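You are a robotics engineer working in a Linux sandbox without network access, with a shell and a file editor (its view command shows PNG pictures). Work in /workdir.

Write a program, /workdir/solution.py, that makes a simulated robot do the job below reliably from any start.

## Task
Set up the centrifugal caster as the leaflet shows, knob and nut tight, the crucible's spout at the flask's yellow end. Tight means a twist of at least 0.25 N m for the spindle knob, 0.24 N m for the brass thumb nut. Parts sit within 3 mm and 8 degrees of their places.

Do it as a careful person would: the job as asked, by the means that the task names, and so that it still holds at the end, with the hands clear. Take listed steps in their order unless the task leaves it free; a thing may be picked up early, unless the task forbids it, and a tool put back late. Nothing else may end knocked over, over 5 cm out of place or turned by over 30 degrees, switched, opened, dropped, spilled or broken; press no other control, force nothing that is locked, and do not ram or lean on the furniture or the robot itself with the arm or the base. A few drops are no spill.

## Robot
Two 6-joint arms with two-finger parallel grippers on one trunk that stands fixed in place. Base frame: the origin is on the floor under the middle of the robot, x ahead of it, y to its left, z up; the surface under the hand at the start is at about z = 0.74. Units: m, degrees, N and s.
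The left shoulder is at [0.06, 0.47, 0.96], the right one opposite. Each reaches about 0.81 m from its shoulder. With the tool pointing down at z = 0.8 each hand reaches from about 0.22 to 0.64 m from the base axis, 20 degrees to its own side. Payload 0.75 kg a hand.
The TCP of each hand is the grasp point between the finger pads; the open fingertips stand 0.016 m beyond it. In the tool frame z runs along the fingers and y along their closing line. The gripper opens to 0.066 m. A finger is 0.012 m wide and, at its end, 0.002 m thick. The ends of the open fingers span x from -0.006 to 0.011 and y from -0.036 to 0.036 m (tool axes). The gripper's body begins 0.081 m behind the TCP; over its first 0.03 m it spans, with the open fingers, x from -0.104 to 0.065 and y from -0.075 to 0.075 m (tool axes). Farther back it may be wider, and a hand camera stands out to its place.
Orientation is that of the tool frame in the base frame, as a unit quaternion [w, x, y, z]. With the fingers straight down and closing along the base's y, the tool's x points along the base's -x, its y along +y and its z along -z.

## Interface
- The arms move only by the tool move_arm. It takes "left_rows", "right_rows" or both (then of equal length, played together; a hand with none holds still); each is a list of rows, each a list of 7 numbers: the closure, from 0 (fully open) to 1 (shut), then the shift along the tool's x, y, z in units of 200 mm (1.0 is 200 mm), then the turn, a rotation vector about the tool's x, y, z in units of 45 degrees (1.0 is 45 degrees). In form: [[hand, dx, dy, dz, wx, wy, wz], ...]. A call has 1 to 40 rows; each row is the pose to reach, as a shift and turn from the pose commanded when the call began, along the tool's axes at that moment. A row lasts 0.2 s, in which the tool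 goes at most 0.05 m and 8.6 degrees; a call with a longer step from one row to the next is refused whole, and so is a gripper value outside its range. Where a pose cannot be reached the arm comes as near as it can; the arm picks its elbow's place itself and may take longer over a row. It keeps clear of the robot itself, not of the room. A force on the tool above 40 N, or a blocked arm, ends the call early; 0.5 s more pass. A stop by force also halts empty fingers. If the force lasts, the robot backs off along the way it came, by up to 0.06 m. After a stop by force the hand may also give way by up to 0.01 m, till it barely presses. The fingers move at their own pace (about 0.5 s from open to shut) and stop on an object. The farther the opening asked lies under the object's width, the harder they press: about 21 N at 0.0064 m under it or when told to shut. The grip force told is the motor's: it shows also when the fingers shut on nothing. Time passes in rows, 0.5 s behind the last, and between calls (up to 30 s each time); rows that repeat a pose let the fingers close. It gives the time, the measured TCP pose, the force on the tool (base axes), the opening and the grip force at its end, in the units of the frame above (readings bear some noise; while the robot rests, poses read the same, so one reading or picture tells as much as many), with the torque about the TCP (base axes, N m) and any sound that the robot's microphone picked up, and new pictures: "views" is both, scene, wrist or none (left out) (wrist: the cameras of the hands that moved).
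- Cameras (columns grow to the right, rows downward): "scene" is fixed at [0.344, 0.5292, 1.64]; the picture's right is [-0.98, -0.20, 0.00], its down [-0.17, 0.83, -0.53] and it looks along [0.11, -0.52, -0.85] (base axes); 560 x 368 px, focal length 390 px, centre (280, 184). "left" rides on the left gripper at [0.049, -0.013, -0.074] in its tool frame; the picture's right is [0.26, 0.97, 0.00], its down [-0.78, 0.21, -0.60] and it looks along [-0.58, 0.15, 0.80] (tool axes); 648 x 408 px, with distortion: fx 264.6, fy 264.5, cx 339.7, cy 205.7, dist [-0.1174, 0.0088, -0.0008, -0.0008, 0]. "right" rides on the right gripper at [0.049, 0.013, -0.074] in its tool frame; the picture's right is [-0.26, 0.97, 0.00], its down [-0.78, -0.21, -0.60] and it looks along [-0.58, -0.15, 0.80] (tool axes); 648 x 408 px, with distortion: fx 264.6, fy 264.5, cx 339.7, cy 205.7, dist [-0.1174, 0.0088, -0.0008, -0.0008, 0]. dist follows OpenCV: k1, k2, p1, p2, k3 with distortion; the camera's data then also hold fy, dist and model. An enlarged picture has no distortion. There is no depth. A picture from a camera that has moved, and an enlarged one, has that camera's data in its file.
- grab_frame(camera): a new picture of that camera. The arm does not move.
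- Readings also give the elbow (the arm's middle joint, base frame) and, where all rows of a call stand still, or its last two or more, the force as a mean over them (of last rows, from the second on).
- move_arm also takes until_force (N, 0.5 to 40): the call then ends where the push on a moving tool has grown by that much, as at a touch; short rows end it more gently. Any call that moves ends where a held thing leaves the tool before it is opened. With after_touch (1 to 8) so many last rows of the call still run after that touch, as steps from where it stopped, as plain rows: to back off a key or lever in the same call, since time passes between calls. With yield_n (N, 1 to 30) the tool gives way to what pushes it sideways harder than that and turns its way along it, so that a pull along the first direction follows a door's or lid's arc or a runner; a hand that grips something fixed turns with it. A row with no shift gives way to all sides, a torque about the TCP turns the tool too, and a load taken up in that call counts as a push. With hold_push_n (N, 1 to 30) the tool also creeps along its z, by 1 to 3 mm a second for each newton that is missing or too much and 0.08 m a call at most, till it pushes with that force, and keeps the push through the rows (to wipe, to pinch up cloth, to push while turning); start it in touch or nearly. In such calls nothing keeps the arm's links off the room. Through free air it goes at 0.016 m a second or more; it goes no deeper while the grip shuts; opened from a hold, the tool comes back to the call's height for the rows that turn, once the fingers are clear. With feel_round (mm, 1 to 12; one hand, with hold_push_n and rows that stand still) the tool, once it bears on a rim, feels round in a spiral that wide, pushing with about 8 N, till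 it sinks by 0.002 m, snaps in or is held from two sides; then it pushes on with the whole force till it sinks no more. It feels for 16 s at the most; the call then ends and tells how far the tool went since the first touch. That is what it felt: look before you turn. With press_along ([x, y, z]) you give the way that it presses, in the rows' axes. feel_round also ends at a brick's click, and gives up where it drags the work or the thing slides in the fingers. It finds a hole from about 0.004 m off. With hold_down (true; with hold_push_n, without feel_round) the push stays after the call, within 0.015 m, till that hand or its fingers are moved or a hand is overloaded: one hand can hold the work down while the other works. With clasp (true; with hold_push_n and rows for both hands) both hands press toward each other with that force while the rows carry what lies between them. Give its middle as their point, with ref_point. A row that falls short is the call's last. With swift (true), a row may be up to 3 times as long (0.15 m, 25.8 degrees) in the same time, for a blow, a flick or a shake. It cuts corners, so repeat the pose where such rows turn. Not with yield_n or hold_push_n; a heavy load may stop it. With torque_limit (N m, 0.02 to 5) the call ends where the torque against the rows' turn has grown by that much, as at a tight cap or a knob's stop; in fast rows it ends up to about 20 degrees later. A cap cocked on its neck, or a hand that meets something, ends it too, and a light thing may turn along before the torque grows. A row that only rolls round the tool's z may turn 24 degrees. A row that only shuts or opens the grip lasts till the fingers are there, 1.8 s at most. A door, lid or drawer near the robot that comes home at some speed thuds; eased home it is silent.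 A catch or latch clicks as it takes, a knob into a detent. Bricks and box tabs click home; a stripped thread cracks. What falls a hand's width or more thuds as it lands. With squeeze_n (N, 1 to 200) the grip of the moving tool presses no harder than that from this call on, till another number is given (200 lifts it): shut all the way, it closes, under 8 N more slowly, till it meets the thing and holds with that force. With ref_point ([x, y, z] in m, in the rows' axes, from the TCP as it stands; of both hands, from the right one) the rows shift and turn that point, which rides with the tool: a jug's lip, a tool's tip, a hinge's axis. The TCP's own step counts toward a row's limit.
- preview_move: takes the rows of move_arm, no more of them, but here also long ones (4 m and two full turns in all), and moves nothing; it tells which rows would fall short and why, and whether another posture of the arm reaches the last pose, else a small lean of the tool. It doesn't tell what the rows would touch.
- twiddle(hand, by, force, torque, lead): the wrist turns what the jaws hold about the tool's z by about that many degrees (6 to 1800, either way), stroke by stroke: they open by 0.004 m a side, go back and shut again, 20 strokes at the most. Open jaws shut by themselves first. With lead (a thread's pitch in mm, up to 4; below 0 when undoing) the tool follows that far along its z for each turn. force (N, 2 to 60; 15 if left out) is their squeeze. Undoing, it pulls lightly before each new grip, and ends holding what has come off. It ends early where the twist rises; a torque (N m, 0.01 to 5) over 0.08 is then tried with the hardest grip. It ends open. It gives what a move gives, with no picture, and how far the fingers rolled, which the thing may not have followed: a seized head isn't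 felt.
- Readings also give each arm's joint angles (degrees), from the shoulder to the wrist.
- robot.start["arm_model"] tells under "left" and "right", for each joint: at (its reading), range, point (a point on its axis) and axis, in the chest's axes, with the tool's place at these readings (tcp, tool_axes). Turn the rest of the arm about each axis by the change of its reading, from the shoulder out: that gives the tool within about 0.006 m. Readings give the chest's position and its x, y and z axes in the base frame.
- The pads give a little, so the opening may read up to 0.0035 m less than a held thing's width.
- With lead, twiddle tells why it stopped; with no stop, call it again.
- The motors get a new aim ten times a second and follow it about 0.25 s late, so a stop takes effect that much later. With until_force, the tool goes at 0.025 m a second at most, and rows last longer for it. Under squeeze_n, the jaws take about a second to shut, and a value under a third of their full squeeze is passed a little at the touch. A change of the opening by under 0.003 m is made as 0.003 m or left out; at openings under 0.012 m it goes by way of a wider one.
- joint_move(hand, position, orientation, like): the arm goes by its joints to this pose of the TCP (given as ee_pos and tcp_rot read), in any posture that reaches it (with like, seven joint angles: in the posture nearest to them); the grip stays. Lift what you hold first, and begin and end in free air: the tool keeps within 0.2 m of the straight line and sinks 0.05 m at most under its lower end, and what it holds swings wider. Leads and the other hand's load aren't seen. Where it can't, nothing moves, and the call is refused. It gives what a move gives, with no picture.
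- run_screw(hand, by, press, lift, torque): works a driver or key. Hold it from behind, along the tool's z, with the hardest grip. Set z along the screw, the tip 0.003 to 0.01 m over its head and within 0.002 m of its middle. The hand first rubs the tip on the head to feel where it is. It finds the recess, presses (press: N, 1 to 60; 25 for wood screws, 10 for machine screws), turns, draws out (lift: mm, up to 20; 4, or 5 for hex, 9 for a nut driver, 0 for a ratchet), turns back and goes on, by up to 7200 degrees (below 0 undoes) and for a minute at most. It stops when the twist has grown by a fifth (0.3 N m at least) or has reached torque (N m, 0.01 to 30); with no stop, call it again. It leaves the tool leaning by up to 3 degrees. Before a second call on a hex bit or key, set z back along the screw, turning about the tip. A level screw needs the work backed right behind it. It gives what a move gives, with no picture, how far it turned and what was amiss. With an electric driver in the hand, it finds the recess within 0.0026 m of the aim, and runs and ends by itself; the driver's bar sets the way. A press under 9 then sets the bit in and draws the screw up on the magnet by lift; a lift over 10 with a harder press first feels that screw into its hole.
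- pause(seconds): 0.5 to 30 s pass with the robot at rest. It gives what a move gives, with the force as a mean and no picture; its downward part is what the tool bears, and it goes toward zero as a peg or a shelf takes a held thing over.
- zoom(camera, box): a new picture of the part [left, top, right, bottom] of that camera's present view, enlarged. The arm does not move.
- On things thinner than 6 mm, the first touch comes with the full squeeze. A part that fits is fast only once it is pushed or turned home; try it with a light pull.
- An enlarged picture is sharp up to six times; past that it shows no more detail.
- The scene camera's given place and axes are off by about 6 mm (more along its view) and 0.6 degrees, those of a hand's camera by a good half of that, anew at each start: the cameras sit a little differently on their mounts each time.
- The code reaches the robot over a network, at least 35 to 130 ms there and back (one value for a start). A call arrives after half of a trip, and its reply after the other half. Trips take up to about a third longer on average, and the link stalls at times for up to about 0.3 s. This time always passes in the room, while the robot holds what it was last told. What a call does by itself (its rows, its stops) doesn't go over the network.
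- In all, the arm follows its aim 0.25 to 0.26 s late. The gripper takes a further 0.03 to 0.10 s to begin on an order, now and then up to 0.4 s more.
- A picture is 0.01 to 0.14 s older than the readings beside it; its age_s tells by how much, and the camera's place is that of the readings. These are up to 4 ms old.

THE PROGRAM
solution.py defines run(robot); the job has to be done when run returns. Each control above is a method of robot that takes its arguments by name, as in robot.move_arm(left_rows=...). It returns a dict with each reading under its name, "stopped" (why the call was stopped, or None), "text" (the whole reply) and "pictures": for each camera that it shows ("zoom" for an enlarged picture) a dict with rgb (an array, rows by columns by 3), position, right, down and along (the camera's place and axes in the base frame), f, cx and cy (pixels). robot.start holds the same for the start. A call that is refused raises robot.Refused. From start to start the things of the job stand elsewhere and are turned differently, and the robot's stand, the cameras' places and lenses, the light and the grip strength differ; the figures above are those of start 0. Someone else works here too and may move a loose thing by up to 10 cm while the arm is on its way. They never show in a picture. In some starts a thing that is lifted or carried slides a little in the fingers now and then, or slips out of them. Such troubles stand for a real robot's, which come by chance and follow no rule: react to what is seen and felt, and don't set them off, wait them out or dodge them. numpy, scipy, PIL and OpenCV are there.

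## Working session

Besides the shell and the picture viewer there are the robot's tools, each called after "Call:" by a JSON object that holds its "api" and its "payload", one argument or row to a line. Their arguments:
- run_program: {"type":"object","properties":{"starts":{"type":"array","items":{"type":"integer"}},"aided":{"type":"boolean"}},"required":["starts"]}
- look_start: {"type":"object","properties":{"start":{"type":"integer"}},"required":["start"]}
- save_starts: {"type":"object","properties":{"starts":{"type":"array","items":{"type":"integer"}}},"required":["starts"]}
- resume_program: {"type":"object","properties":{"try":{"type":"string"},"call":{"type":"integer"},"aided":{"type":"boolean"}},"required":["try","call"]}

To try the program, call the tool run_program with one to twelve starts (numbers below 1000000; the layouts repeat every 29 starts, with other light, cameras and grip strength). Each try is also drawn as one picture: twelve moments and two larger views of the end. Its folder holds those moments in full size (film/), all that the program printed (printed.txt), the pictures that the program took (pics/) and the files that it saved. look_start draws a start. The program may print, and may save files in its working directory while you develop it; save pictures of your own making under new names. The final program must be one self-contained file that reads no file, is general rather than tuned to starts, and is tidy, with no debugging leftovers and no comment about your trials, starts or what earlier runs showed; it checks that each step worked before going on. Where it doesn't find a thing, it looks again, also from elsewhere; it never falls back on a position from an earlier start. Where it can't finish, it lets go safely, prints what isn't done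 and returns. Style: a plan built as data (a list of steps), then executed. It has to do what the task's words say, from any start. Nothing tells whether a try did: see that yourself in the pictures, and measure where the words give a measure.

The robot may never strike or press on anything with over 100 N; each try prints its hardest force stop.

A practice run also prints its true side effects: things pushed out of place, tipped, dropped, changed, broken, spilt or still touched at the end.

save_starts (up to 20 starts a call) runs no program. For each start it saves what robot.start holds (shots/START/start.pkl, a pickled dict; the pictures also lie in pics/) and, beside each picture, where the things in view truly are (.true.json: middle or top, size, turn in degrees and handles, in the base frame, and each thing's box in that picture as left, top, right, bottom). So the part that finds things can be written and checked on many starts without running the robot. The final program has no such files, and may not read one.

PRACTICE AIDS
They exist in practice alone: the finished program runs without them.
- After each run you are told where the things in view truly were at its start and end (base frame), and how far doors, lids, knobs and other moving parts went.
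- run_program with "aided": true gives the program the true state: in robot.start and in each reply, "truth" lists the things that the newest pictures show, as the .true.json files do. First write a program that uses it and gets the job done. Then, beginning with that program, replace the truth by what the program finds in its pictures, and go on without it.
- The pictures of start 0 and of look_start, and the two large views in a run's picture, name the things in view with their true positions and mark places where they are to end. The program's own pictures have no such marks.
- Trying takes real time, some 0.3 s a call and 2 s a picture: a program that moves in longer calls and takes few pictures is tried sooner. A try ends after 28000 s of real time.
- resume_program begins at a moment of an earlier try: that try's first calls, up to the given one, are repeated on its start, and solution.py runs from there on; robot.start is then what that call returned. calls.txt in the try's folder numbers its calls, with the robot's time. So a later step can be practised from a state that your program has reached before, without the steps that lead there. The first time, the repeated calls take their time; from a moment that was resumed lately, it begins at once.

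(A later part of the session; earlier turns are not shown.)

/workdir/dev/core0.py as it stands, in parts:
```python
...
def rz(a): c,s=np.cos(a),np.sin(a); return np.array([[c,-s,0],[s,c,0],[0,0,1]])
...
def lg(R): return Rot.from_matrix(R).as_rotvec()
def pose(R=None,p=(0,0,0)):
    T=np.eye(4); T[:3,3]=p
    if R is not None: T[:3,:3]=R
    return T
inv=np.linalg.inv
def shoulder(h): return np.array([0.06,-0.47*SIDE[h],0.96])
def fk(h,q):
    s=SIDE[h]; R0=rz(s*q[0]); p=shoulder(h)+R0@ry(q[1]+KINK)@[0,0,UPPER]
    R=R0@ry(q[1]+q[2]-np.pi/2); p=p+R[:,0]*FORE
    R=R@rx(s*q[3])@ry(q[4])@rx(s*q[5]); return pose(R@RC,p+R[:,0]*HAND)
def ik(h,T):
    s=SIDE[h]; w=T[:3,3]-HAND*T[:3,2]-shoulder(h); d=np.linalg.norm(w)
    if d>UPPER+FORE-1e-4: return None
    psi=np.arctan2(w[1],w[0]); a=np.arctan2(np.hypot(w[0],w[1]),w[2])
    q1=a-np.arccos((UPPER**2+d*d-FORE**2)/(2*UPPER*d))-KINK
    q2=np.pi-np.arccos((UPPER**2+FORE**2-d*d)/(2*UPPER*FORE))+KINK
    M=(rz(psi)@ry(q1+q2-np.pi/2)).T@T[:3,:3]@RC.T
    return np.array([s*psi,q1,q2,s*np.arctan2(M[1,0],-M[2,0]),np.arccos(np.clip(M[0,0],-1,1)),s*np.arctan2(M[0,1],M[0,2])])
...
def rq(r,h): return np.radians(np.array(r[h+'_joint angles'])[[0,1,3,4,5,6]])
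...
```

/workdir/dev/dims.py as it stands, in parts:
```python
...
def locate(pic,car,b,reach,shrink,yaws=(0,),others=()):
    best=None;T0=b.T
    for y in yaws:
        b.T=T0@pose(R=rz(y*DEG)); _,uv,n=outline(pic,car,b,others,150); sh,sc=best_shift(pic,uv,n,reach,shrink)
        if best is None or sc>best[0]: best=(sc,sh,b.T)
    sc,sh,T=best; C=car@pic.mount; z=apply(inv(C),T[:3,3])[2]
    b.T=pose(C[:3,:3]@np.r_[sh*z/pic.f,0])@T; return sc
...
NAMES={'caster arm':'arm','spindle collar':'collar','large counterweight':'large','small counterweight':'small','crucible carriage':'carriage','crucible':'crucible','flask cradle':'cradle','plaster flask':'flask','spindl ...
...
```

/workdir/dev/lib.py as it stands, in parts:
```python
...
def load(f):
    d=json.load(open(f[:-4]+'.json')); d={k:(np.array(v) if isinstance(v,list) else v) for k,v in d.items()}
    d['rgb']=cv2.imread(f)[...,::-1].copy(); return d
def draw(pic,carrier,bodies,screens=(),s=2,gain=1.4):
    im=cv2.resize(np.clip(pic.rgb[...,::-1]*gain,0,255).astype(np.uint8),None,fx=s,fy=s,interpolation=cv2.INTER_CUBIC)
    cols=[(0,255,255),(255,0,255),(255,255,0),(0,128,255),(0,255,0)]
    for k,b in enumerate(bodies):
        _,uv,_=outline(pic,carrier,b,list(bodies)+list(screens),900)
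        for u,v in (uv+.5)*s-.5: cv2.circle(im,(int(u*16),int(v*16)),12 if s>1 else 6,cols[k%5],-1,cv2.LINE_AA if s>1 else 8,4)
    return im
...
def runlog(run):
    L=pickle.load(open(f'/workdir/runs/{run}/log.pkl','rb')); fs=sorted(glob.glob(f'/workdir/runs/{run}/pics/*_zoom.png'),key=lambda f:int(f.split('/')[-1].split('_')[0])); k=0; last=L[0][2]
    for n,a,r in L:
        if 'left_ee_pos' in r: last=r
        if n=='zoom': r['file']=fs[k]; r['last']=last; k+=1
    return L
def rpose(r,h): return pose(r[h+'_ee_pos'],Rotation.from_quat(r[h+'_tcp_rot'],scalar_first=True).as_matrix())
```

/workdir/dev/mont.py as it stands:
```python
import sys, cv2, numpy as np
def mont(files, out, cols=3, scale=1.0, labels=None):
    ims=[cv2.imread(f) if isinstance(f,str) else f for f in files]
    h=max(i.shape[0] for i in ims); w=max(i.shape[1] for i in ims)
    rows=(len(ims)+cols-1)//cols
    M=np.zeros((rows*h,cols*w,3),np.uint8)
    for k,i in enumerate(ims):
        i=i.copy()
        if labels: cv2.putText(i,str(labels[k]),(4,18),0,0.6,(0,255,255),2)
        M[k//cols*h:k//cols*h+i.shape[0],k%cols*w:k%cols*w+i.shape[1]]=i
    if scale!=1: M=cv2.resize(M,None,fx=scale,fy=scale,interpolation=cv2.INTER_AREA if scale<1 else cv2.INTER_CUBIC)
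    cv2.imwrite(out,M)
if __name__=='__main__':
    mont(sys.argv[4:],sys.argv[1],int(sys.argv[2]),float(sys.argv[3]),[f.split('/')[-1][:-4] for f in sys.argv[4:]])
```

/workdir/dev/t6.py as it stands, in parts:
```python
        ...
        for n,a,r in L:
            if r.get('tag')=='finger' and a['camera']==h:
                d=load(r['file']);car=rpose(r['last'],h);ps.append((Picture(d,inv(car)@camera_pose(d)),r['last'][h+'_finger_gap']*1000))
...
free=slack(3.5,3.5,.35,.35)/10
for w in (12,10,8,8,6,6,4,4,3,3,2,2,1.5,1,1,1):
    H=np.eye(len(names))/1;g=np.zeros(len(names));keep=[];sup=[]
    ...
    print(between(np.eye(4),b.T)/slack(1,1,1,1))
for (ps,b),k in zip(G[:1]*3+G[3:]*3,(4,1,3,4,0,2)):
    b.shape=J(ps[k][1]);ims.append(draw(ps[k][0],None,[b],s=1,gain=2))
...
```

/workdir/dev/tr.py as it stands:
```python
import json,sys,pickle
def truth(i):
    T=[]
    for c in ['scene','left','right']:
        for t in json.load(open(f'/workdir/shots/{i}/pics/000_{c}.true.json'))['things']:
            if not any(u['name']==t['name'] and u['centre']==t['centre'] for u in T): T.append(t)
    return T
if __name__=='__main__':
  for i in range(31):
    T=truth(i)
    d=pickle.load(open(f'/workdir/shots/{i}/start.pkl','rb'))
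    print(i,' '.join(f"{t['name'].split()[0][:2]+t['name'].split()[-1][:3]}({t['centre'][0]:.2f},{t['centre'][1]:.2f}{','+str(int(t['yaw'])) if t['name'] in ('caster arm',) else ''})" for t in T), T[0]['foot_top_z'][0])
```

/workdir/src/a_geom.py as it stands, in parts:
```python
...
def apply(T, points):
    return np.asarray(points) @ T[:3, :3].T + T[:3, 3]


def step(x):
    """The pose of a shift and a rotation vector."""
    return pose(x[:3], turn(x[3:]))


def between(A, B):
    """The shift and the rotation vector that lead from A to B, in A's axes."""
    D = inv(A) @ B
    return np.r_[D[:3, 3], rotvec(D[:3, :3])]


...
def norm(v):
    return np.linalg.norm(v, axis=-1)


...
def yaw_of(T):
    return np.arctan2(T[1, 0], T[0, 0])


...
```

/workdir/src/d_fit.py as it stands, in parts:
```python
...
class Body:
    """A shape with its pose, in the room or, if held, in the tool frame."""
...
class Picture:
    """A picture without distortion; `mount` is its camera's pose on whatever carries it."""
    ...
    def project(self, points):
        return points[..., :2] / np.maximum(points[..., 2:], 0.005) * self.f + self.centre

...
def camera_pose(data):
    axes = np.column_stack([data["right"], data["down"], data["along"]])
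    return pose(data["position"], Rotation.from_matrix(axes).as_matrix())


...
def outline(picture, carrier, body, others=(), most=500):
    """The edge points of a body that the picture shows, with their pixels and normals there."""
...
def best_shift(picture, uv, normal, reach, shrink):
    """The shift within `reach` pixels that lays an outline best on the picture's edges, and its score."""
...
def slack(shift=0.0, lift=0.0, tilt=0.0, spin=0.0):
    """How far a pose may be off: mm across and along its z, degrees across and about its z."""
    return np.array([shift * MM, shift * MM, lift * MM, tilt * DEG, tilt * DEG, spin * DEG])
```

View /workdir/dev/a.png

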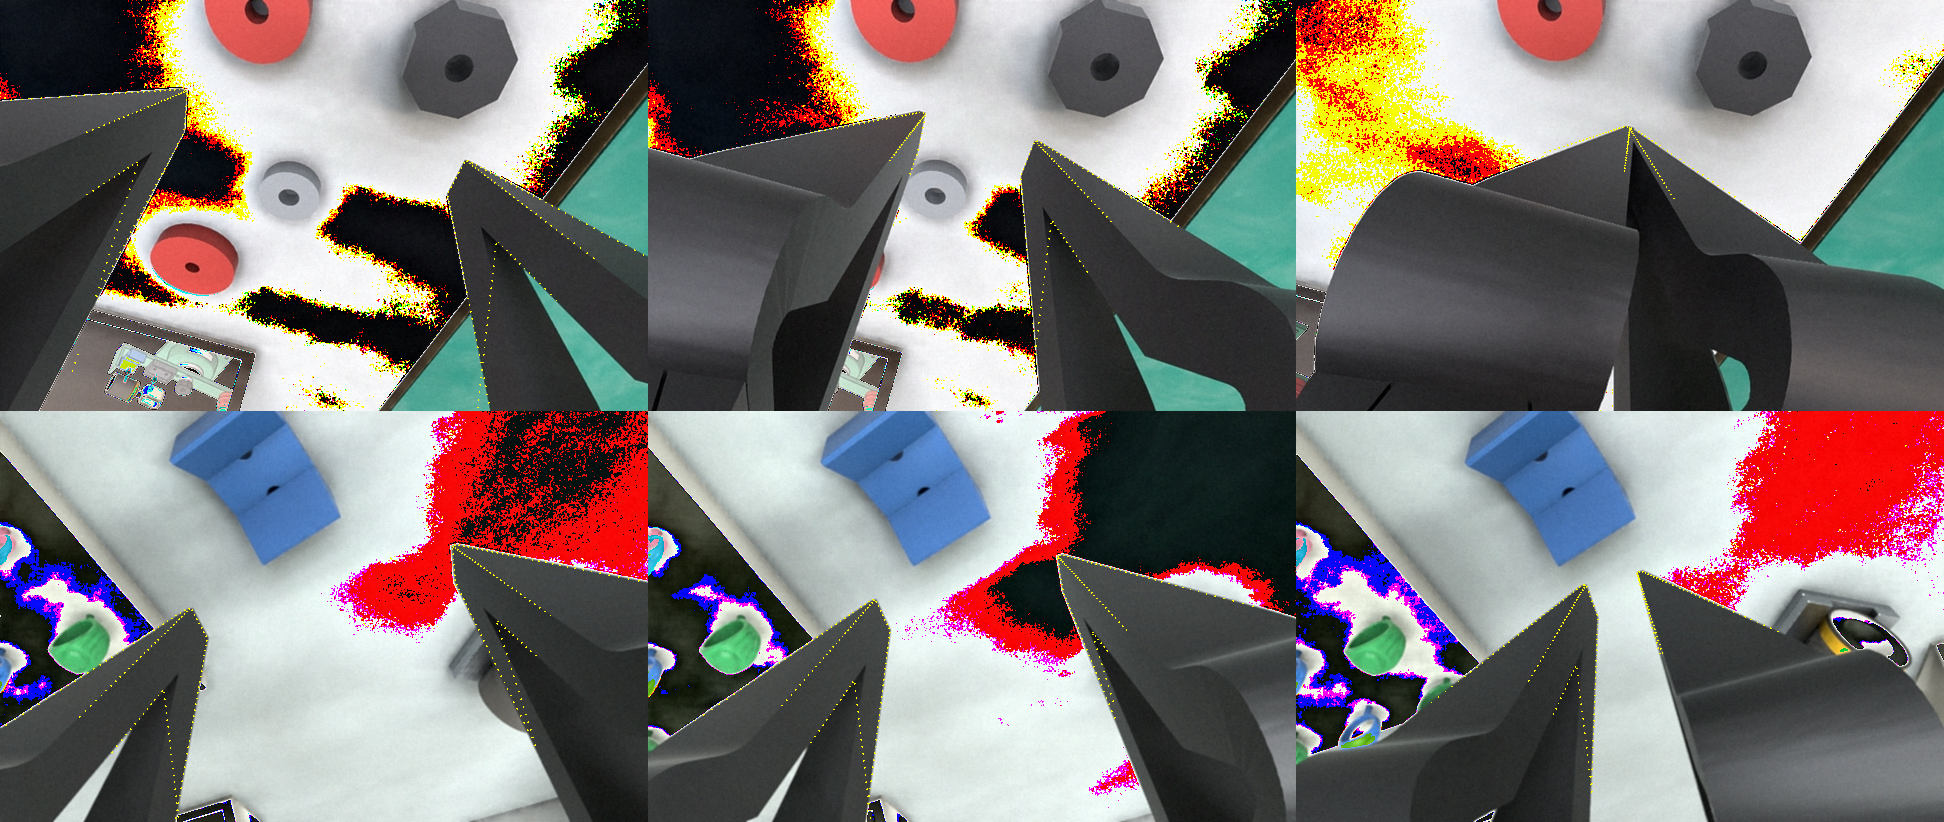

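```bash
cd /workdir/dev; sed -i 's/\[...,::-1\]\*gain/[...,::-1]*float(gain)/' lib.py; sed -i "s/^D\['jaws'\].update.*/D['jaws'].update(cx=1.7,cz=-7.5,c0=-10,c1=6)/; s/for w in (12,10,8,8,6,6,4,4,3,3,2,2,1.5,1,1,1)/for w in (4,4,3,3,2,2,1.5,1,1,1)/; s/if r.get('tag')=='finger' and a\['camera'\]==h:/if r.get('tag')=='finger' and a['camera']==h and r['last'][h+'_finger_gap']>0:/; s/(4,1,3,4,0,2)/(3,1,2,3,0,2)/" t6.py; python3 t6.py | head -1
cat > t5.py <<'E'
from dims import *
X=[]
for i in range(40):
    s=pickle.load(open(f'/workdir/shots/{i}/start.pkl','rb'))
    for h in('left','right'):
        d=s['pictures'][h];car=rpose(s,h);pic=Picture(d,inv(car)@camera_pose(d));best=None
        for dz in (-8,-4,0,4,8):
            b=Body('jaws',pose(pic.mount[:3,2]*dz*MM)); sc=locate(pic,np.eye(4),b,40,2)
            fit([pic],np.eye(4),slack(),{b:slack(5,5,0,0)},reach=12)
            if best is None or b.support>best.support: best=b
        X.append(np.r_[best.T[:3,3]*1000,best.support])
X=np.array(X);print(X[0::2].mean(0),X[1::2].mean(0),X.std(0),X.min(0),X.max(0))
E
python3 t5.py
cat > t7.py <<'E'
from dims import *
import core0 as c0
L=runlog('010_start0');print(open('/workdir/runs/010_start0/log.txt').read())
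h='left';B=pose([0.5536,0.063,0.74],rz(-90*DEG));jb=Body('jaws',pose([.0027,0.0002,.0028]),True)
Ms=[inv(rpose(r['last'],h))@camera_pose(r['pictures']['zoom']) for n,a,r in L if n=='zoom']
M=Ms[0]@step(np.mean([between(Ms[0],m) for m in Ms],0));print(np.std([between(M,m) for m in Ms],0)/slack(1,1,1,1))
E=np.eye(4);out=[]
for i,(n,a,r) in enumerate(L):
    if n!='zoom': continue
    d=load(r['file']);car=camera_pose(d)@inv(M);pic=Picture(d,inv(jb.T)@M);b=Body('base',B);scr=[Body('jaws',np.eye(4),True)]
    if not out:
        locate(pic,car,b,80,4,(0,),scr);fit([pic],car,slack(),{b:slack(10,10,3,3)},scr,reach=20);E=inv(car)@B@inv(b.T)@car;b.T=B
    H,_=fit([pic],car@E,slack(10,10,3,3),{b:slack()},scr,reach=20);E=inv(car)@H
    q=r['last']['q'];qr=c0.ik(h,car);qt=c0.ik(h,H)
    out.append((r['tag'][0],q,qr,qt,c0.rq(L[i-2][2],h),c0.rq(r['last'],h),b.support,r['last'][h+'_wrist_force'],r['last'][h+'_ft_torque'],car,H))
pickle.dump(out,open('e3.pkl','wb'))
q0=out[-1][1];print(np.degrees(q0))
for j in range(6):
    o=[x for x in out if x[0]==j]
    print('joint',j)
    for nm,k in (('cmd',1),('read0',4),('read',2),('true',3)): print('  %5s'%nm,' '.join('%5.2f'%np.degrees(x[k][j]-q0[j]) for x in o))
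    print('  t-r  ',' '.join('%5.2f'%np.degrees(x[3][j]-x[2][j]) for x in o), np.degrees(np.mean([x[3]-x[2] for x in o],0)).round(2),np.degrees(np.std([x[3]-x[2] for x in o],0)).round(2))
E
python3 t7.py
```

```text
{'az': 14.405, 'adz': 0.112, 'ai': -0.061, 'bi': 4.997, 'a0': -3.986, 'a1': 6.024, 'at': 1.406, 'b0': -21.871, 'b1': 15.245, 'bt': 23.912, 'be': 0, 'cx': -0.718, 'cz': -2.925, 'c0': -11.801, 'c1': 5.677} [0.95 0.99 0.98 0.94 0.99 0.96 0.97 0.96 0.91 0.98 0.95 0.94 0.93 0.95 0.93 0.97]
[2.7655 0.0807 0.8877 0.8504] [ 2.6559  0.5323 -0.0133  0.8626] [2.8293 1.9858 3.8976 0.0579] [-5.982  -6.2844 -9.2654  0.7143] [ 8.8771  3.7994 10.4535  0.9673]
2.6 [ 0.0926  0.6863  0.3971 -0.1     0.5166  0.3   ] [0.55, 0.0651, 0.8796] [-6.7, 6.9, 1.6] [0.1, 0.17, 0.05]
3.7 [ 0.0926  0.6863  0.2971 -0.1     0.5166  0.3   ] [0.5502, 0.065, 0.8797] [-6.8, 6.2, 0.1] [0.09, 0.19, 0.04]
4.8 [ 0.0926  0.6863  0.2971 -0.1     0.5166  0.3   ] [0.5504, 0.0649, 0.8797] [-6.7, 5.7, 0.4] [0.08, 0.17, 0.02]
5.9 [ 0.0926  0.7863  0.2971 -0.1     0.4166  0.3   ] [0.5505, 0.0648, 0.8798] [-6.3, 5.0, 0.7] [0.07, 0.13, 0.01]
7.0 [ 0.0926  0.7863  0.1971 -0.1     0.4166  0.2   ] [0.5507, 0.0647, 0.8796] [-6.1, 4.5, 0.0] [0.06, 0.13, 0.01]
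8.2 [ 0.0926  0.7863  0.1971 -0.2     0.4166  0.2   ] [0.5508, 0.0647, 0.8795] [-6.0, 4.8, 0.7] [0.06, 0.12, 0.04]

[0.168  0.1429 0.1503 0.0448 0.0471 0.0419]
[39.5074 47.6137 51.1029  0.     57.2834 -0.    ]
joint 0
    cmd  0.60  1.20  1.80  1.50  1.20  0.90  0.60  0.30  0.00 -0.60 -1.20 -1.80 -1.50 -1.20 -0.90 -0.60 -0.30  0.00
  read0  0.59  1.09  1.79  1.69  1.39  0.99  0.79  0.49  0.19 -0.31 -1.11 -1.61 -1.51 -1.21 -0.91 -0.81 -0.41 -0.11
   read  0.56  1.13  1.73  1.68  1.38  1.00  0.83  0.45  0.13 -0.31 -1.10 -1.56 -1.49 -1.20 -0.89 -0.82 -0.42 -0.07
   true -1.11 -0.54  0.10  0.01 -0.31 -0.68 -0.86 -1.21 -1.56 -1.98 -2.69 -3.13 -3.07 -2.83 -2.51 -2.45 -2.04 -1.77
  t-r   -1.67 -1.66 -1.64 -1.67 -1.69 -1.68 -1.69 -1.66 -1.69 -1.67 -1.60 -1.57 -1.57 -1.63 -1.62 -1.63 -1.62 -1.69 [-1.65 -1.89  3.56  2.51 -0.4  -3.26] [0.04 0.04 0.07 0.09 0.06 0.06]
joint 1
    cmd  0.60  1.20  1.80  1.50  1.20  0.90  0.60  0.30  0.00 -0.60 -1.20 -1.80 -1.50 -1.20 -0.90 -0.60 -0.30  0.00
  read0  1.29  1.79  2.59  2.59  2.69  2.59  2.69  2.69  2.59  2.59  2.19  1.59  1.49  1.39  1.39  1.39  1.29  1.29
   read  1.18  1.73  2.55  2.59  2.53  2.55  2.54  2.50  2.47  2.38  1.98  1.44  1.34  1.29  1.26  1.32  1.17  1.19
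   true -0.68 -0.18  0.66  0.68  0.69  0.63  0.70  0.66  0.64  0.53  0.14 -0.47 -0.49 -0.54 -0.59 -0.60 -0.63 -0.64
  t-r   -1.86 -1.91 -1.90 -1.91 -1.84 -1.92 -1.84 -1.84 -1.83 -1.84 -1.84 -1.91 -1.83 -1.83 -1.85 -1.92 -1.81 -1.83 [-1.67 -1.86  3.54  2.56 -0.39 -3.28] [0.02 0.04 0.06 0.04 0.05 0.04]
joint 2
    cmd  0.60  1.20  1.80  1.50  1.20  0.90  0.60  0.30  0.00 -0.60 -1.20 -1.80 -1.50 -1.20 -0.90 -0.60 -0.30  0.00
  read0  0.30  1.00  1.40  1.40  1.10  1.00  0.30  0.10 -0.00 -0.40 -0.70 -1.70 -1.70 -1.50 -1.00 -0.80 -0.40 -0.10
   read  0.49  1.19  1.60  1.48  1.23  1.14  0.45  0.19  0.21 -0.23 -0.65 -1.70 -1.37 -1.48 -0.69 -0.57 -0.22  0.07
   true  4.00  4.66  5.04  4.92  4.61  4.62  4.03  3.80  3.71  3.32  2.96  2.09  2.29  2.33  2.91  3.03  3.30  3.66
  t-r    3.52  3.47  3.45  3.44  3.38  3.48  3.58  3.61  3.50  3.55  3.61  3.80  3.66  3.81  3.60  3.59  3.52  3.59 [-1.66 -1.88  3.56  2.54 -0.41 -3.28] [0.02 0.05 0.11 0.04 0.08 0.03]
joint 3
    cmd  1.50  3.00  4.50  3.75  3.00  2.25  1.50  0.75  0.00 -1.50 -3.00 -4.50 -3.75 -3.00 -2.25 -1.50 -0.75  0.00
  read0  1.20  2.50  4.30  3.80  3.30  2.50  1.70  0.90  0.30 -1.00 -2.90 -4.30 -3.80 -3.20 -2.40 -1.60 -1.10 -0.30
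   read  1.18  2.59  4.29  3.82  3.21  2.32  1.40  0.90  0.05 -1.23 -3.04 -4.55 -3.73 -3.22 -2.41 -1.58 -1.08 -0.26
   true  3.80  5.13  6.88  6.43  5.78  4.90  4.01  3.49  2.64  1.30 -0.55 -2.23 -1.29 -0.80  0.07  0.93  1.49  2.25
  t-r    2.62  2.54  2.59  2.61  2.57  2.59  2.60  2.59  2.59  2.54  2.49  2.31  2.44  2.42  2.48  2.51  2.57  2.51 [-1.66 -1.87  3.55  2.53 -0.39 -3.26] [0.02 0.04 0.08 0.08 0.1  0.09]
joint 4
    cmd  1.50  3.00  4.50  3.75  3.00  2.25  1.50  0.75  0.00 -1.50 -3.00 -4.50 -3.75 -3.00 -2.25 -1.50 -0.75  0.00
  read0  1.42  3.12  4.52  4.42  3.62  3.02  2.12  1.42  0.52 -0.68 -2.38 -3.68 -3.88 -3.28 -1.98 -1.78 -0.98 -0.38
   read  1.45  3.00  4.55  4.28  3.46  2.50  2.02  1.04  0.35 -0.82 -2.55 -4.00 -3.90 -3.40 -1.99 -1.85 -0.61 -0.46
   true  1.01  2.64  4.15  3.79  2.96  2.04  1.57  0.54 -0.12 -1.17 -2.78 -4.19 -4.13 -3.59 -2.36 -2.19 -1.01 -0.80
  t-r   -0.43 -0.36 -0.40 -0.50 -0.50 -0.46 -0.45 -0.49 -0.47 -0.35 -0.23 -0.19 -0.23 -0.20 -0.37 -0.33 -0.40 -0.34 [-1.66 -1.87  3.53  2.54 -0.37 -3.28] [0.03 0.07 0.13 0.04 0.1  0.04]
joint 5
    cmd  1.50  3.00  4.50  3.75  3.00  2.25  1.50  0.75  0.00 -1.50 -3.00 -4.50 -3.75 -3.00 -2.25 -1.50 -0.75  0.00
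  read0  1.40  2.80  4.30  4.00  3.00  2.80  1.70  0.90  0.00 -1.30 -2.90 -4.50 -4.10 -3.20 -2.20 -1.90 -1.20  0.00
   read  1.52  2.93  4.33  4.01  3.00  2.83  1.74  0.93 -0.01 -1.32 -2.89 -4.54 -4.01 -3.16 -2.17 -1.56 -1.01  0.05
   true -1.77 -0.36  1.14  0.74 -0.23 -0.44 -1.57 -2.30 -3.28 -4.67 -6.16 -7.85 -7.41 -6.45 -5.44 -4.88 -4.29 -3.20
  t-r   -3.29 -3.29 -3.18 -3.27 -3.23 -3.27 -3.30 -3.23 -3.27 -3.36 -3.27 -3.31 -3.40 -3.29 -3.28 -3.32 -3.28 -3.25 [-1.67 -1.87  3.56  2.55 -0.41 -3.28] [0.02 0.03 0.05 0.04 0.05 0.05]
```

```bash
cd /workdir/dev; python3 - <<'E'
from lib import *
import core0 as c0
out=pickle.load(open('e3.pkl','rb'));L=runlog('010_start0')
mv=[r for n,a,r in L if n=='move_arm']
Rz=rz(39.5*DEG)
for x,m in list(zip(out,mv))[0:18]+list(zip(out,mv))[-18:]:
    C=c0.fk('left',x[1])
    print(x[0],np.degrees(x[2]-x[1]).round(2),(Rz@(np.array(m['left_ee_pos'])-C[:3,3])*1000).round(1),(Rz@(x[9][:3,3]-C[:3,3])*1000).round(1),(Rz@(x[10][:3,3]-C[:3,3])*1000).round(1),(Rz@x[7]).round(1),m['time'])
E
```

```text
0 [-0.04  0.69  0.45  0.    0.08  0.11] [ -2.8   1.1 -10.6] [ -3.    0.5 -10.7] [-13.7  11.4 -12.1] [-8.1 -0.3 -0.8] 9.1
0 [-0.07  0.77  0.39  0.06  0.01  0.09] [ -2.5   1.4 -11.2] [ -2.6   0.7 -11.2] [-13.5  11.6 -12.6] [-9.1 -0.1 -0.4] 11.1
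0 [-0.07  0.84  0.47  0.2  -0.08 -0.05] [ -2.7   0.9 -12.2] [ -2.7   0.2 -12.3] [-13.6  11.1 -13.8] [-5.3 -0.9  0.5] 13.3
0 [ 0.18  0.81  0.55  0.14 -0.1  -0.13] [ -3.1  -2.5 -12.4] [ -3.1  -2.3 -12.5] [-13.8   8.7 -14.1] [1.3 0.3 1.4] 15.3
0 [ 0.18  0.83  0.54 -0.05 -0.1  -0.09] [ -3.3  -2.1 -12.7] [ -3.   -1.7 -12.7] [-13.9   9.4 -14.4] [-1.5  0.1  0.7] 17.5
0 [ 0.1   0.9   0.1   0.04  0.35 -0.1 ] [ -3.   -0.9 -11.4] [ -2.8  -1.2 -11.2] [-13.8   9.9 -12.6] [-11.5  -0.3  -0.2] 19.5
0 [ 0.23  0.85  0.27 -0.2   0.08  0.02] [ -2.2  -2.2 -11.2] [ -2.5  -1.9 -11.4] [-13.2   9.1 -12.8] [ 0.9 -0.2  0.8] 21.6
0 [ 0.15  0.9   0.21 -0.11  0.12 -0.02] [ -2.4  -1.5 -11.3] [ -2.4  -1.4 -11.5] [-13.4   9.3 -13.2] [-0.4  0.5  1.1] 23.6
0 [ 0.13  0.88  0.24  0.08  0.2  -0.19] [ -2.9  -1.9 -11.9] [ -2.8  -1.6 -11.7] [-13.6   9.2 -13.4] [-6.6 -0.4  0.1] 25.7
0 [ 0.29  0.96  0.2  -0.21  0.13  0.12] [ -2.5  -2.5 -12.2] [ -2.5  -2.6 -12.2] [-13.6   8.2 -13.7] [-3.  -0.6  0.4] 27.7
0 [ 0.1   0.86  0.38  0.07  0.27 -0.1 ] [ -3.4  -1.7 -12.5] [ -3.5  -1.4 -12.4] [-14.4   8.7 -13.8] [-2.1 -0.   0.8] 29.8
0 [ 0.24  0.9   0.29 -0.11  0.29 -0.06] [ -3.2  -2.6 -12.4] [ -3.2  -2.4 -12.3] [-14.4   7.7 -13.7] [-5.1 -0.1  0.5] 31.8
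0 [ 0.01  0.96  0.21 -0.28  0.28  0.27] [ -3.1   0.6 -12.5] [ -3.1   0.7 -12.5] [-14.3  10.7 -13.9] [-4.   0.6  1.4] 33.9
0 [-0.    0.97  0.22 -0.32  0.27  0.31] [ -3.3   1.3 -12.7] [ -3.1   0.9 -12.6] [-14.1  11.3 -14. ] [-6.6  0.5 -0.7] 35.9
0 [ 0.01  1.03  0.14 -0.46  0.32  0.37] [ -2.8   2.  -12.5] [ -3.    1.2 -12.8] [-14.1  11.7 -14.4] [0.2 0.2 1.8] 38.0
0 [-0.22  1.04  0.18  0.17  0.21  0.03] [ -3.    2.  -12.9] [ -2.8   1.9 -13. ] [-13.9  12.4 -14.3] [-5.9 -0.6 -0.3] 40.0
0 [-0.12  1.1   0.07  0.08  0.3   0.04] [ -2.9   1.1 -13. ] [ -2.7   1.1 -13.1] [-13.8  11.5 -14.5] [-1.7  0.5  0. ] 42.0
0 [-0.07  1.1   0.11  0.01  0.25  0.07] [ -2.8   1.6 -13.2] [ -2.7   0.8 -13.4] [-13.8  11.7 -14.9] [1.8 0.8 1.8] 44.1
5 [ 0.04  1.5   0.16 -0.13  0.1   0.02] [ -3.2   0.1 -18.1] [ -3.   -0.1 -17.9] [-14.1  10.8 -19.4] [-6.2  0.2 -0.9] 194.4
5 [ 0.    1.5   0.16  0.07  0.08 -0.07] [ -3.1  -0.3 -17.8] [ -3.   -0.3 -17.9] [-14.   10.3 -19.4] [-0.9  0.8 -0.2] 196.5
5 [ 0.02  1.52 -0.25 -0.02  0.63 -0.17] [ -3.4  -0.2 -16.5] [ -3.1  -0.2 -16.1] [-14.1  10.4 -17.7] [-10.3  -0.1  -2.1] 198.5
5 [ 0.02  1.49 -0.14 -0.04  0.1   0.26] [ -1.6  -0.3 -15.6] [ -1.8  -0.1 -15.9] [-12.6  10.5 -17.4] [ 4.4 -0.1  0.8] 200.6
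5 [ 0.02  1.52 -0.15  0.15  0.15  0.  ] [ -2.1  -0.6 -16. ] [ -1.9  -0.7 -16.1] [-12.9  10.  -17.6] [-0.3  0.1 -0.1] 202.6
5 [ 0.03  1.53  0.15 -0.19 -0.01  0.58] [ -2.7   0.1 -17.9] [ -2.7   0.2 -18. ] [-13.7  10.9 -19.7] [ 7.2 -0.1  1.1] 204.7
5 [ 0.03  1.51  0.05 -0.06  0.13  0.24] [ -3.6  -0.1 -17.8] [ -2.7  -0.2 -17.4] [-13.7  10.5 -19.2] [ 4.1 -0.5  1.4] 206.7
5 [ 0.03  1.5   0.16 -0.13  0.05  0.18] [ -2.7  -0.  -17.7] [ -2.9   0.1 -17.8] [-13.8  10.7 -19.4] [ 1.8 -0.9  0.8] 208.8
5 [ 0.06  1.48  0.07 -0.23  0.28 -0.01] [ -3.9  -0.3 -17.8] [ -3.2   0.  -17.4] [-14.2  10.8 -18.9] [4.2 0.2 0.4] 210.8
5 [ 0.07  1.52  0.19 -0.17  0.21  0.18] [ -3.7  -0.2 -19.2] [ -3.5  -0.2 -18.4] [-14.5  10.7 -20.1] [-9.5 -0.2 -1.7] 212.9
5 [ 0.04  1.48  0.21 -0.11  0.27  0.11] [ -3.7  -0.3 -18.3] [ -3.7  -0.1 -18.1] [-14.6  10.7 -19.6] [-9.2  0.2 -0.9] 214.9
5 [ 0.03  1.45  0.28 -0.05  0.25 -0.04] [ -3.9  -0.3 -18.5] [ -4.   -0.2 -18.3] [-14.8  10.7 -19.8] [-6.9  0.2 -0.7] 217.0
5 [ 0.04  1.41  0.27 -0.07  0.26 -0.26] [ -3.7  -0.3 -18.1] [ -3.9  -0.2 -17.9] [-14.6  10.8 -19.6] [-1.8 -0.  -0.4] 219.1
5 [ 0.03  1.51  0.41 -0.1  -0.19 -0.16] [ -3.1  -0.2 -19.3] [ -3.2  -0.1 -19.3] [-14.2  10.7 -20.8] [ 2.5 -0.1 -0.4] 221.3
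5 [ 0.03  1.52  0.34 -0.29 -0.12  0.08] [ -3.4   0.5 -19.3] [ -3.1   0.6 -19. ] [-14.2  11.3 -20.6] [-3.8  0.2 -1. ] 223.3
5 [ 0.02  1.48 -0.1  -0.09  0.49 -0.06] [ -3.5  -0.2 -16.7] [ -3.2   0.  -16.5] [-14.2  10.7 -17.9] [-8.8  0.4 -1. ] 225.5
5 [ 0.04  1.54 -0.21 -0.1   0.52 -0.26] [ -3.1  -0.1 -16.4] [ -2.9  -0.1 -16.5] [-14.   10.6 -17.9] [1.3 0.7 1.1] 227.6
5 [ 0.05  1.5  -0.05 -0.33  0.28  0.05] [ -2.6   0.6 -16.5] [ -2.8   0.4 -16.8] [-13.6  11.3 -18.3] [ 6.2 -0.2  1.7] 229.6
```

```bash
cd /workdir/dev; cat >> core0.py <<'E'
def jac(h,q):
    T=fk(h,q);J=np.zeros((6,6))
    for j in range(6):
        U=fk(h,q+np.eye(6)[j]*1e-6);J[:3,j]=(U[:3,3]-T[:3,3])/1e-6;J[3:,j]=lg(U[:3,:3]@T[:3,:3].T)/1e-6
    return J
E
python3 - <<'E'
from lib import *
import core0 as c0
out=pickle.load(open('e3.pkl','rb'))
e=np.array([x[2]-x[1] for x in out]);tau=np.array([c0.jac('left',x[2]).T@np.r_[x[7],x[8]] for x in out])
for j in range(6):
    p=np.polyfit(e[:,j],tau[:,j],1);print(j,p,np.corrcoef(e[:,j],tau[:,j])[0,1],tau[:,j].std(),tau[:,j].min(),tau[:,j].max())
for j in range(6):
  print(np.degrees(e[18*j:18*j+18,j]).round(2));print('    ',tau[18*j:18*j+18,j].round(2))
for run in ('009_start0',):
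  L=runlog(run)
  for i,(n,a,r) in enumerate(L[:-1]):
    if n=='joint_move' and L[i+1][0]=='pause' and i%2:
        h=a['hand'];q=np.radians(np.delete(a['like'],2));r2=L[i+1][2];qr=c0.rq(r2,h)
        print(h[0],np.degrees(q).round(0),np.degrees(qr-q).round(1),(c0.jac(h,qr).T@np.r_[r2[h+'_wrist_force'],r2[h+'_ft_torque']]).round(2),round(r['time']-prev,1))
    prev=r.get('time',0) or prev if i else 0
E
```

```text
0 [12.8984 -0.0562] 0.04707551707086825 0.30197977358717865 -0.8393630221614974 0.6335200715881647
1 [26.699  -0.4438] 0.225433158891181 0.9386809421303268 -1.6568258274392005 2.267456067375439
2 [40.0213  0.3056] 0.09027080897613322 1.4451451386016434 -2.576712752641927 3.0533329353734238
3 [7.339 0.004] 0.19749305296457895 0.08888031791704229 -0.2780040815324961 0.24704184468875479
4 [109.3082  -0.1185] 0.45420566751815494 0.9705763826125863 -2.241234832317293 2.2015108209949314
5 [3.2689 0.0034] 0.25228766679101927 0.026652463587919135 -0.05578979623639222 0.06404362326386762
[-0.04 -0.07 -0.07  0.18  0.18  0.1   0.23  0.15  0.13  0.29  0.1   0.24  0.01 -0.    0.01 -0.22 -0.12 -0.07]
     [ 0.2   0.19  0.63 -0.23 -0.08  0.34  0.11 -0.26  0.21  0.4  -0.03 -0.05 -0.44 -0.42 -0.13  0.28 -0.32 -0.54]
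[0.58 0.53 0.75 1.09 1.33 1.65 1.94 2.2  2.47 2.98 3.18 3.24 2.84 2.49 2.16 1.92 1.47 1.19]
     [ 0.35 -0.18  1.09  1.26  0.3   1.11  0.71 -0.23  2.04  2.27  1.05  1.07 -0.19  1.82  1.29 -0.54  0.74  0.84]
[-0.11 -0.01 -0.2  -0.02  0.03  0.24 -0.15 -0.11  0.21  0.37  0.55  0.1   0.13 -0.28  0.21  0.03  0.08  0.07]
     [-1.99 -1.55 -1.47  2.42  2.52  0.22  0.31  2.22  1.44  1.51  2.92  2.92 -1.67  1.43 -1.89 -1.37  0.41 -1.94]
[-0.32 -0.41 -0.21  0.07  0.21  0.07 -0.1   0.15  0.05  0.27 -0.04 -0.05  0.02 -0.22 -0.16 -0.08 -0.33 -0.26]
     [-0.03  0.   -0.14  0.07  0.1   0.07  0.08  0.01 -0.    0.13  0.06 -0.03 -0.05  0.08 -0.07 -0.02 -0.11 -0.28]
[-0.05  0.    0.05  0.53  0.46  0.25  0.52  0.29  0.35  0.68  0.45  0.5  -0.15 -0.4   0.26 -0.35  0.14 -0.46]
     [ 0.08  0.08  1.15  0.84 -0.15  0.06  1.1  -0.39 -0.27  1.69 -0.12 -0.06 -0.03 -0.88  1.37 -1.02  1.12 -0.58]
[ 0.02 -0.07 -0.17  0.26  0.    0.58  0.24  0.18 -0.01  0.18  0.11 -0.04 -0.26 -0.16  0.08 -0.06 -0.26  0.05]
     [-0.03 -0.05 -0.03  0.02  0.02  0.03  0.05  0.06  0.03  0.04  0.02  0.03  0.03 -0.   -0.02 -0.   -0.05 -0.01]
l [ 40.  46.  52.   0.  62. -40.] [-0.1  0.6  0.4 -0.1  0.2  0.4] [-0.12  0.86  2.54 -0.07  1.94 -0.02] 1.7
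l [40. 44. 58.  0. 57. 30.] [-0.   3.  -0.2  0.1  0.5 -0.5] [ 0.35 -0.07 -2.4   0.07 -2.03 -0.02] 2.0
l [40. 35. 70. -0. 43.  0.] [-0.   2.8 -0.1  0.1  0.4 -0. ] [ 0.44 -0.22 -2.2   0.04 -1.45 -0.03] 1.5
l [ 37.  -7. 150.  -0.  12. -15.] [-0.   1.4 -0.1  0.4  0.3 -0.2] [ 0.01  0.2  -1.02  0.03 -0.38  0.03] 3.0
l [ 40.  13. 117.  -0.  50.  -9.] [-0.1  0.1  0.8  0.1 -0.4 -0.4] [-0.28  0.34  1.65 -0.1   0.75 -0.  ] 1.8
l [ 52.   7. 135.   0.  13.  11.] [-0.1  1.8 -0.3 -0.8  0.6  0.6] [-0.27  0.46 -1.4  -0.09 -0.59 -0.04] 1.8
l [54. 30. 91. -0. 59. 85.] [-0.1  0.3  0.6  0.1 -0.4 -0.4] [-0.16  0.4   2.18 -0.08  1.26 -0.01] 2.0
l [ 58.  17. 115.   0.  23.   6.] [-0.2  2.1 -0.  -0.   0.3  0. ] [-0.26  0.92 -0.88 -0.   -0.52  0.04] 2.1
l [60. 45. 62. -0. 73. 73.] [-0.1  0.6  0.2  0.1  0.2 -0.4] [ 0.11  1.37  2.89  0.01  1.82 -0.03] 2.1
l [ 14.  22. 110.  -0.  22. -18.] [ 0.2  2.3 -0.1 -0.1  0.4  0.7] [ 0.2   0.81 -1.43  0.11 -0.76  0.07] 2.2
l [ 15.   7. 134.  -0.  14.   1.] [-0.   1.8 -0.3  0.5  0.5 -0.5] [ 0.14  0.76 -1.11  0.02 -0.53 -0.01] 2.5
l [ 30.   3. 142.   0.  11.  22.] [-0.1  1.6 -0.2 -0.4  0.5  0.6] [ 0.13  0.21 -1.68 -0.02 -0.71 -0.04] 1.9
l [23. 35. 87.  0. 33. 23.] [-0.   0.4  0.6  0.1  0.1 -0. ] [-0.01  0.07  2.13 -0.01  1.32  0.02] 2.0
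r [47. 48. 51. -0. 51. 40.] [-0.1  0.5  0.7  0.1  0.2 -0.2] [0.42 0.19 1.74 0.11 1.6  0.01] 1.7
r [ 47.  46.  56.   0.  45. -30.] [-0.1  2.5 -0.1  0.1  0.6  0.1] [ 0.3  -0.85 -2.32  0.03 -1.54 -0.  ] 1.9
r [47. 37. 70.  0. 27. -0.] [-0.1  3.  -0.1  0.4  0.5 -0.5] [ 0.09 -0.23 -2.77  0.04 -1.57  0.  ] 1.5
r [ 39.  -4. 151.   0.   9.   6.] [ 0.2  1.3 -0.3 -0.9  0.7  0.6] [-0.35  0.44 -1.02 -0.01 -0.36  0.02] 3.0
r [ 32.   6. 133.  -0.  16.  -2.] [ 0.1  1.8 -0.   0.3  0.1 -0.8] [ 0.21  0.75 -1.14 -0.03 -0.53 -0.06] 1.8
r [ 22.   9. 130.   0.  15.  15.] [ 0.   1.9 -0.3  0.1  0.4  0. ] [-0.05  0.55 -1.37  0.06 -0.61  0.06] 2.1
r [24. 36. 80. -0. 39.  2.] [-0.1  0.5  0.6  0.   0.3 -0.2] [-0.2   0.5   1.83 -0.02  1.2   0.03] 2.0
```

```bash
cd /workdir/dev; cat > t8.py <<'E'
from dims import *
from tr import truth
import core0 as c0
res={}
for i in range(40):
    s=pickle.load(open(f'/workdir/shots/{i}/start.pkl','rb'));best=None
    for c in ('scene','left','right'):
        d=s['pictures'][c];car=camera_pose(d);pic=Picture(d)
        for x in (.45,.53,.61):
          for y in np.arange(-.2,.25,.08):
            b=Body('base',pose([x,y,.74],rz(-90*DEG)));z=apply(inv(car),b.T[:3,3])[2]
            P,uv,n=outline(pic,car,b,(),200)
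            if len(P)<100: continue
            sh,sc=best_shift(pic,uv,n,.06*pic.f/z,1)
            u=pic.project(apply(inv(car),b.T[:3,3]))+sh;r=car[:3,:3]@np.r_[(u-pic.centre)/pic.f,1];b.T[:3,3]=car[:3,3]+r*(.74-car[2,3])/r[2]
            if best is None or sc>best[0]: best=(sc,b,pic,car,c)
    sc,b,pic,car,c=best;fit([pic],car,slack(),{b:slack(20,0,0,8)},reach=5)
    if i%29 not in res or sc>res[i%29][0]: res[i%29]=(sc,b.T,c)
for i,(sc,T,c) in res.items():
    print(i,c,round(sc,2),T[:2,3].round(3),round(yaw_of(T)/DEG),[round(float(norm((apply(T,[x,0,0])-c0.shoulder(h))[:2])),3) for x,h in ((-.12,'left'),(0,'left'),(0,'right'),(.068,'left'),(.068,'right'),(.142,'right'))],[(NAMES[t['name']],int(t['yaw'])) for t in truth(i) if NAMES.get(t['name']) in('carriage','cradle','crucible','flask')])
pickle.dump({i:r[1] for i,r in res.items()},open('bases.pkl','wb'))
E
python3 t8.py | tr -d "'(),"
```

```text
0 scene 0.53 [0.552 0.065] -90 [0.569 0.638 0.727 0.683 0.678 0.63] [carriage 160 crucible 124 cradle 103 flask -126]
1 scene 0.6 [ 0.493 -0.109] -90 [0.631 0.723 0.563 0.779 0.523 0.485] [carriage 98 crucible -105 cradle -30 flask -83]
2 scene 0.56 [0.525 0.011] -90 [0.575 0.653 0.67 0.703 0.623 0.576] [carriage 167 crucible 72 cradle 89 flask -115]
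3 scene 0.58 [0.551 0.025] -90 [0.589 0.663 0.697 0.711 0.651 0.605] [carriage 32 crucible 0 cradle 63 flask -100]
4 scene 0.57 [0.476 0.021] -90 [0.53 0.612 0.644 0.664 0.594 0.544] [carriage 111 crucible -110 cradle -126 flask -119]
5 left 0.47 [0.452 0.018] -90 [0.514 0.598 0.626 0.651 0.574 0.522] [carriage 105 crucible -149 cradle -56 flask -52]
6 left 0.33 [0.439 0.077] -90 [0.467 0.546 0.665 0.597 0.611 0.555] [carriage 131 crucible 176 cradle -9 flask -116]
7 scene 0.54 [0.485 0.122] -91 [0.485 0.549 0.729 0.594 0.674 0.617] [carriage 156 crucible 144 cradle -87 flask -61]
8 left 0.56 [0.52 0.05] -89 [0.547 0.622 0.694 0.671 0.646 0.597] [carriage -41 crucible 20 cradle -2 flask -96]
9 scene 0.58 [ 0.557 -0.001] -90 [0.608 0.685 0.683 0.734 0.639 0.595] [carriage 134 crucible 111 cradle -66 flask -56]
10 scene 0.58 [0.602 0.028] -90 [0.631 0.7 0.736 0.744 0.692 0.649] [carriage 143 crucible 85 cradle 30 flask -70]
11 scene 0.54 [0.549 0.016] -90 [0.593 0.668 0.69 0.716 0.643 0.598] [carriage -12 crucible 147 cradle 162 flask -78]
12 scene 0.57 [0.51  0.056] -91 [0.539 0.612 0.692 0.659 0.641 0.59] [carriage -94 crucible -128 cradle -176 flask -94]
13 left 0.34 [0.501 0.035] -86 [0.536 0.619 0.671 0.672 0.625 0.579] [carriage -103 crucible 74 cradle 145 flask -110]
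14 scene 0.5 [ 0.519 -0.05 ] -89 [0.608 0.693 0.623 0.746 0.579 0.538] [carriage 127 crucible 179 cradle 88 flask -90]
15 scene 0.5 [ 0.492 -0.042] -90 [0.583 0.67 0.609 0.723 0.563 0.52] [carriage 87 crucible 137 cradle 94 flask -114]
16 scene 0.54 [ 0.45  -0.088] -90 [0.587 0.681 0.545 0.738 0.5 0.457] [carriage -4 crucible 6 cradle -7 flask -93]
17 scene 0.54 [0.558 0.063] -89 [0.574 0.643 0.73 0.689 0.682 0.634] [carriage -177 crucible 25 cradle 136 flask -79]
18 left 0.39 [0.465 0.023] -89 [0.519 0.603 0.638 0.655 0.588 0.538] [carriage 155 crucible -134 cradle 77 flask -94]
19 scene 0.53 [ 0.611 -0.025] -91 [0.668 0.741 0.709 0.787 0.667 0.628] [carriage -113 crucible 177 cradle 170 flask -78]
20 scene 0.24 [0.419 0.071] -91 [0.456 0.537 0.649 0.589 0.593 0.536] [carriage 101 crucible -146 cradle -56 flask -114]
21 left 0.4 [0.552 0.159] -89 [0.526 0.582 0.799 0.622 0.747 0.694] [carriage 158 crucible -115 cradle 131 flask -107]
22 scene 0.55 [ 0.468 -0.038] -90 [0.564 0.652 0.594 0.706 0.547 0.5] [carriage -36 crucible -158 cradle -63 flask -109]
23 scene 0.53 [ 0.554 -0.054] -90 [0.637 0.72 0.646 0.771 0.604 0.565] [carriage -14 crucible -87 cradle -173 flask -96]
24 right 0.47 [ 0.481 -0.077] -94 [0.606 0.691 0.576 0.743 0.529 0.483] [carriage 85 crucible -130 cradle 0 flask -73]
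25 scene 0.53 [0.511 0.051] -89 [0.54 0.615 0.689 0.664 0.64 0.59] [carriage -24 crucible -84 cradle 61 flask -60]
26 scene 0.55 [0.565 0.06 ] -90 [0.581 0.65 0.732 0.695 0.685 0.638] [carriage 117 crucible -41 cradle -146 flask -74]
27 scene 0.5 [0.565 0.057] -90 [0.584 0.653 0.73 0.698 0.682 0.635] [carriage -159 crucible -153 cradle 83 flask -52]
28 scene 0.52 [0.506 0.161] -90 [0.485 0.543 0.773 0.584 0.718 0.662] [carriage -77 crucible -1 cradle 166 flask -75]
```

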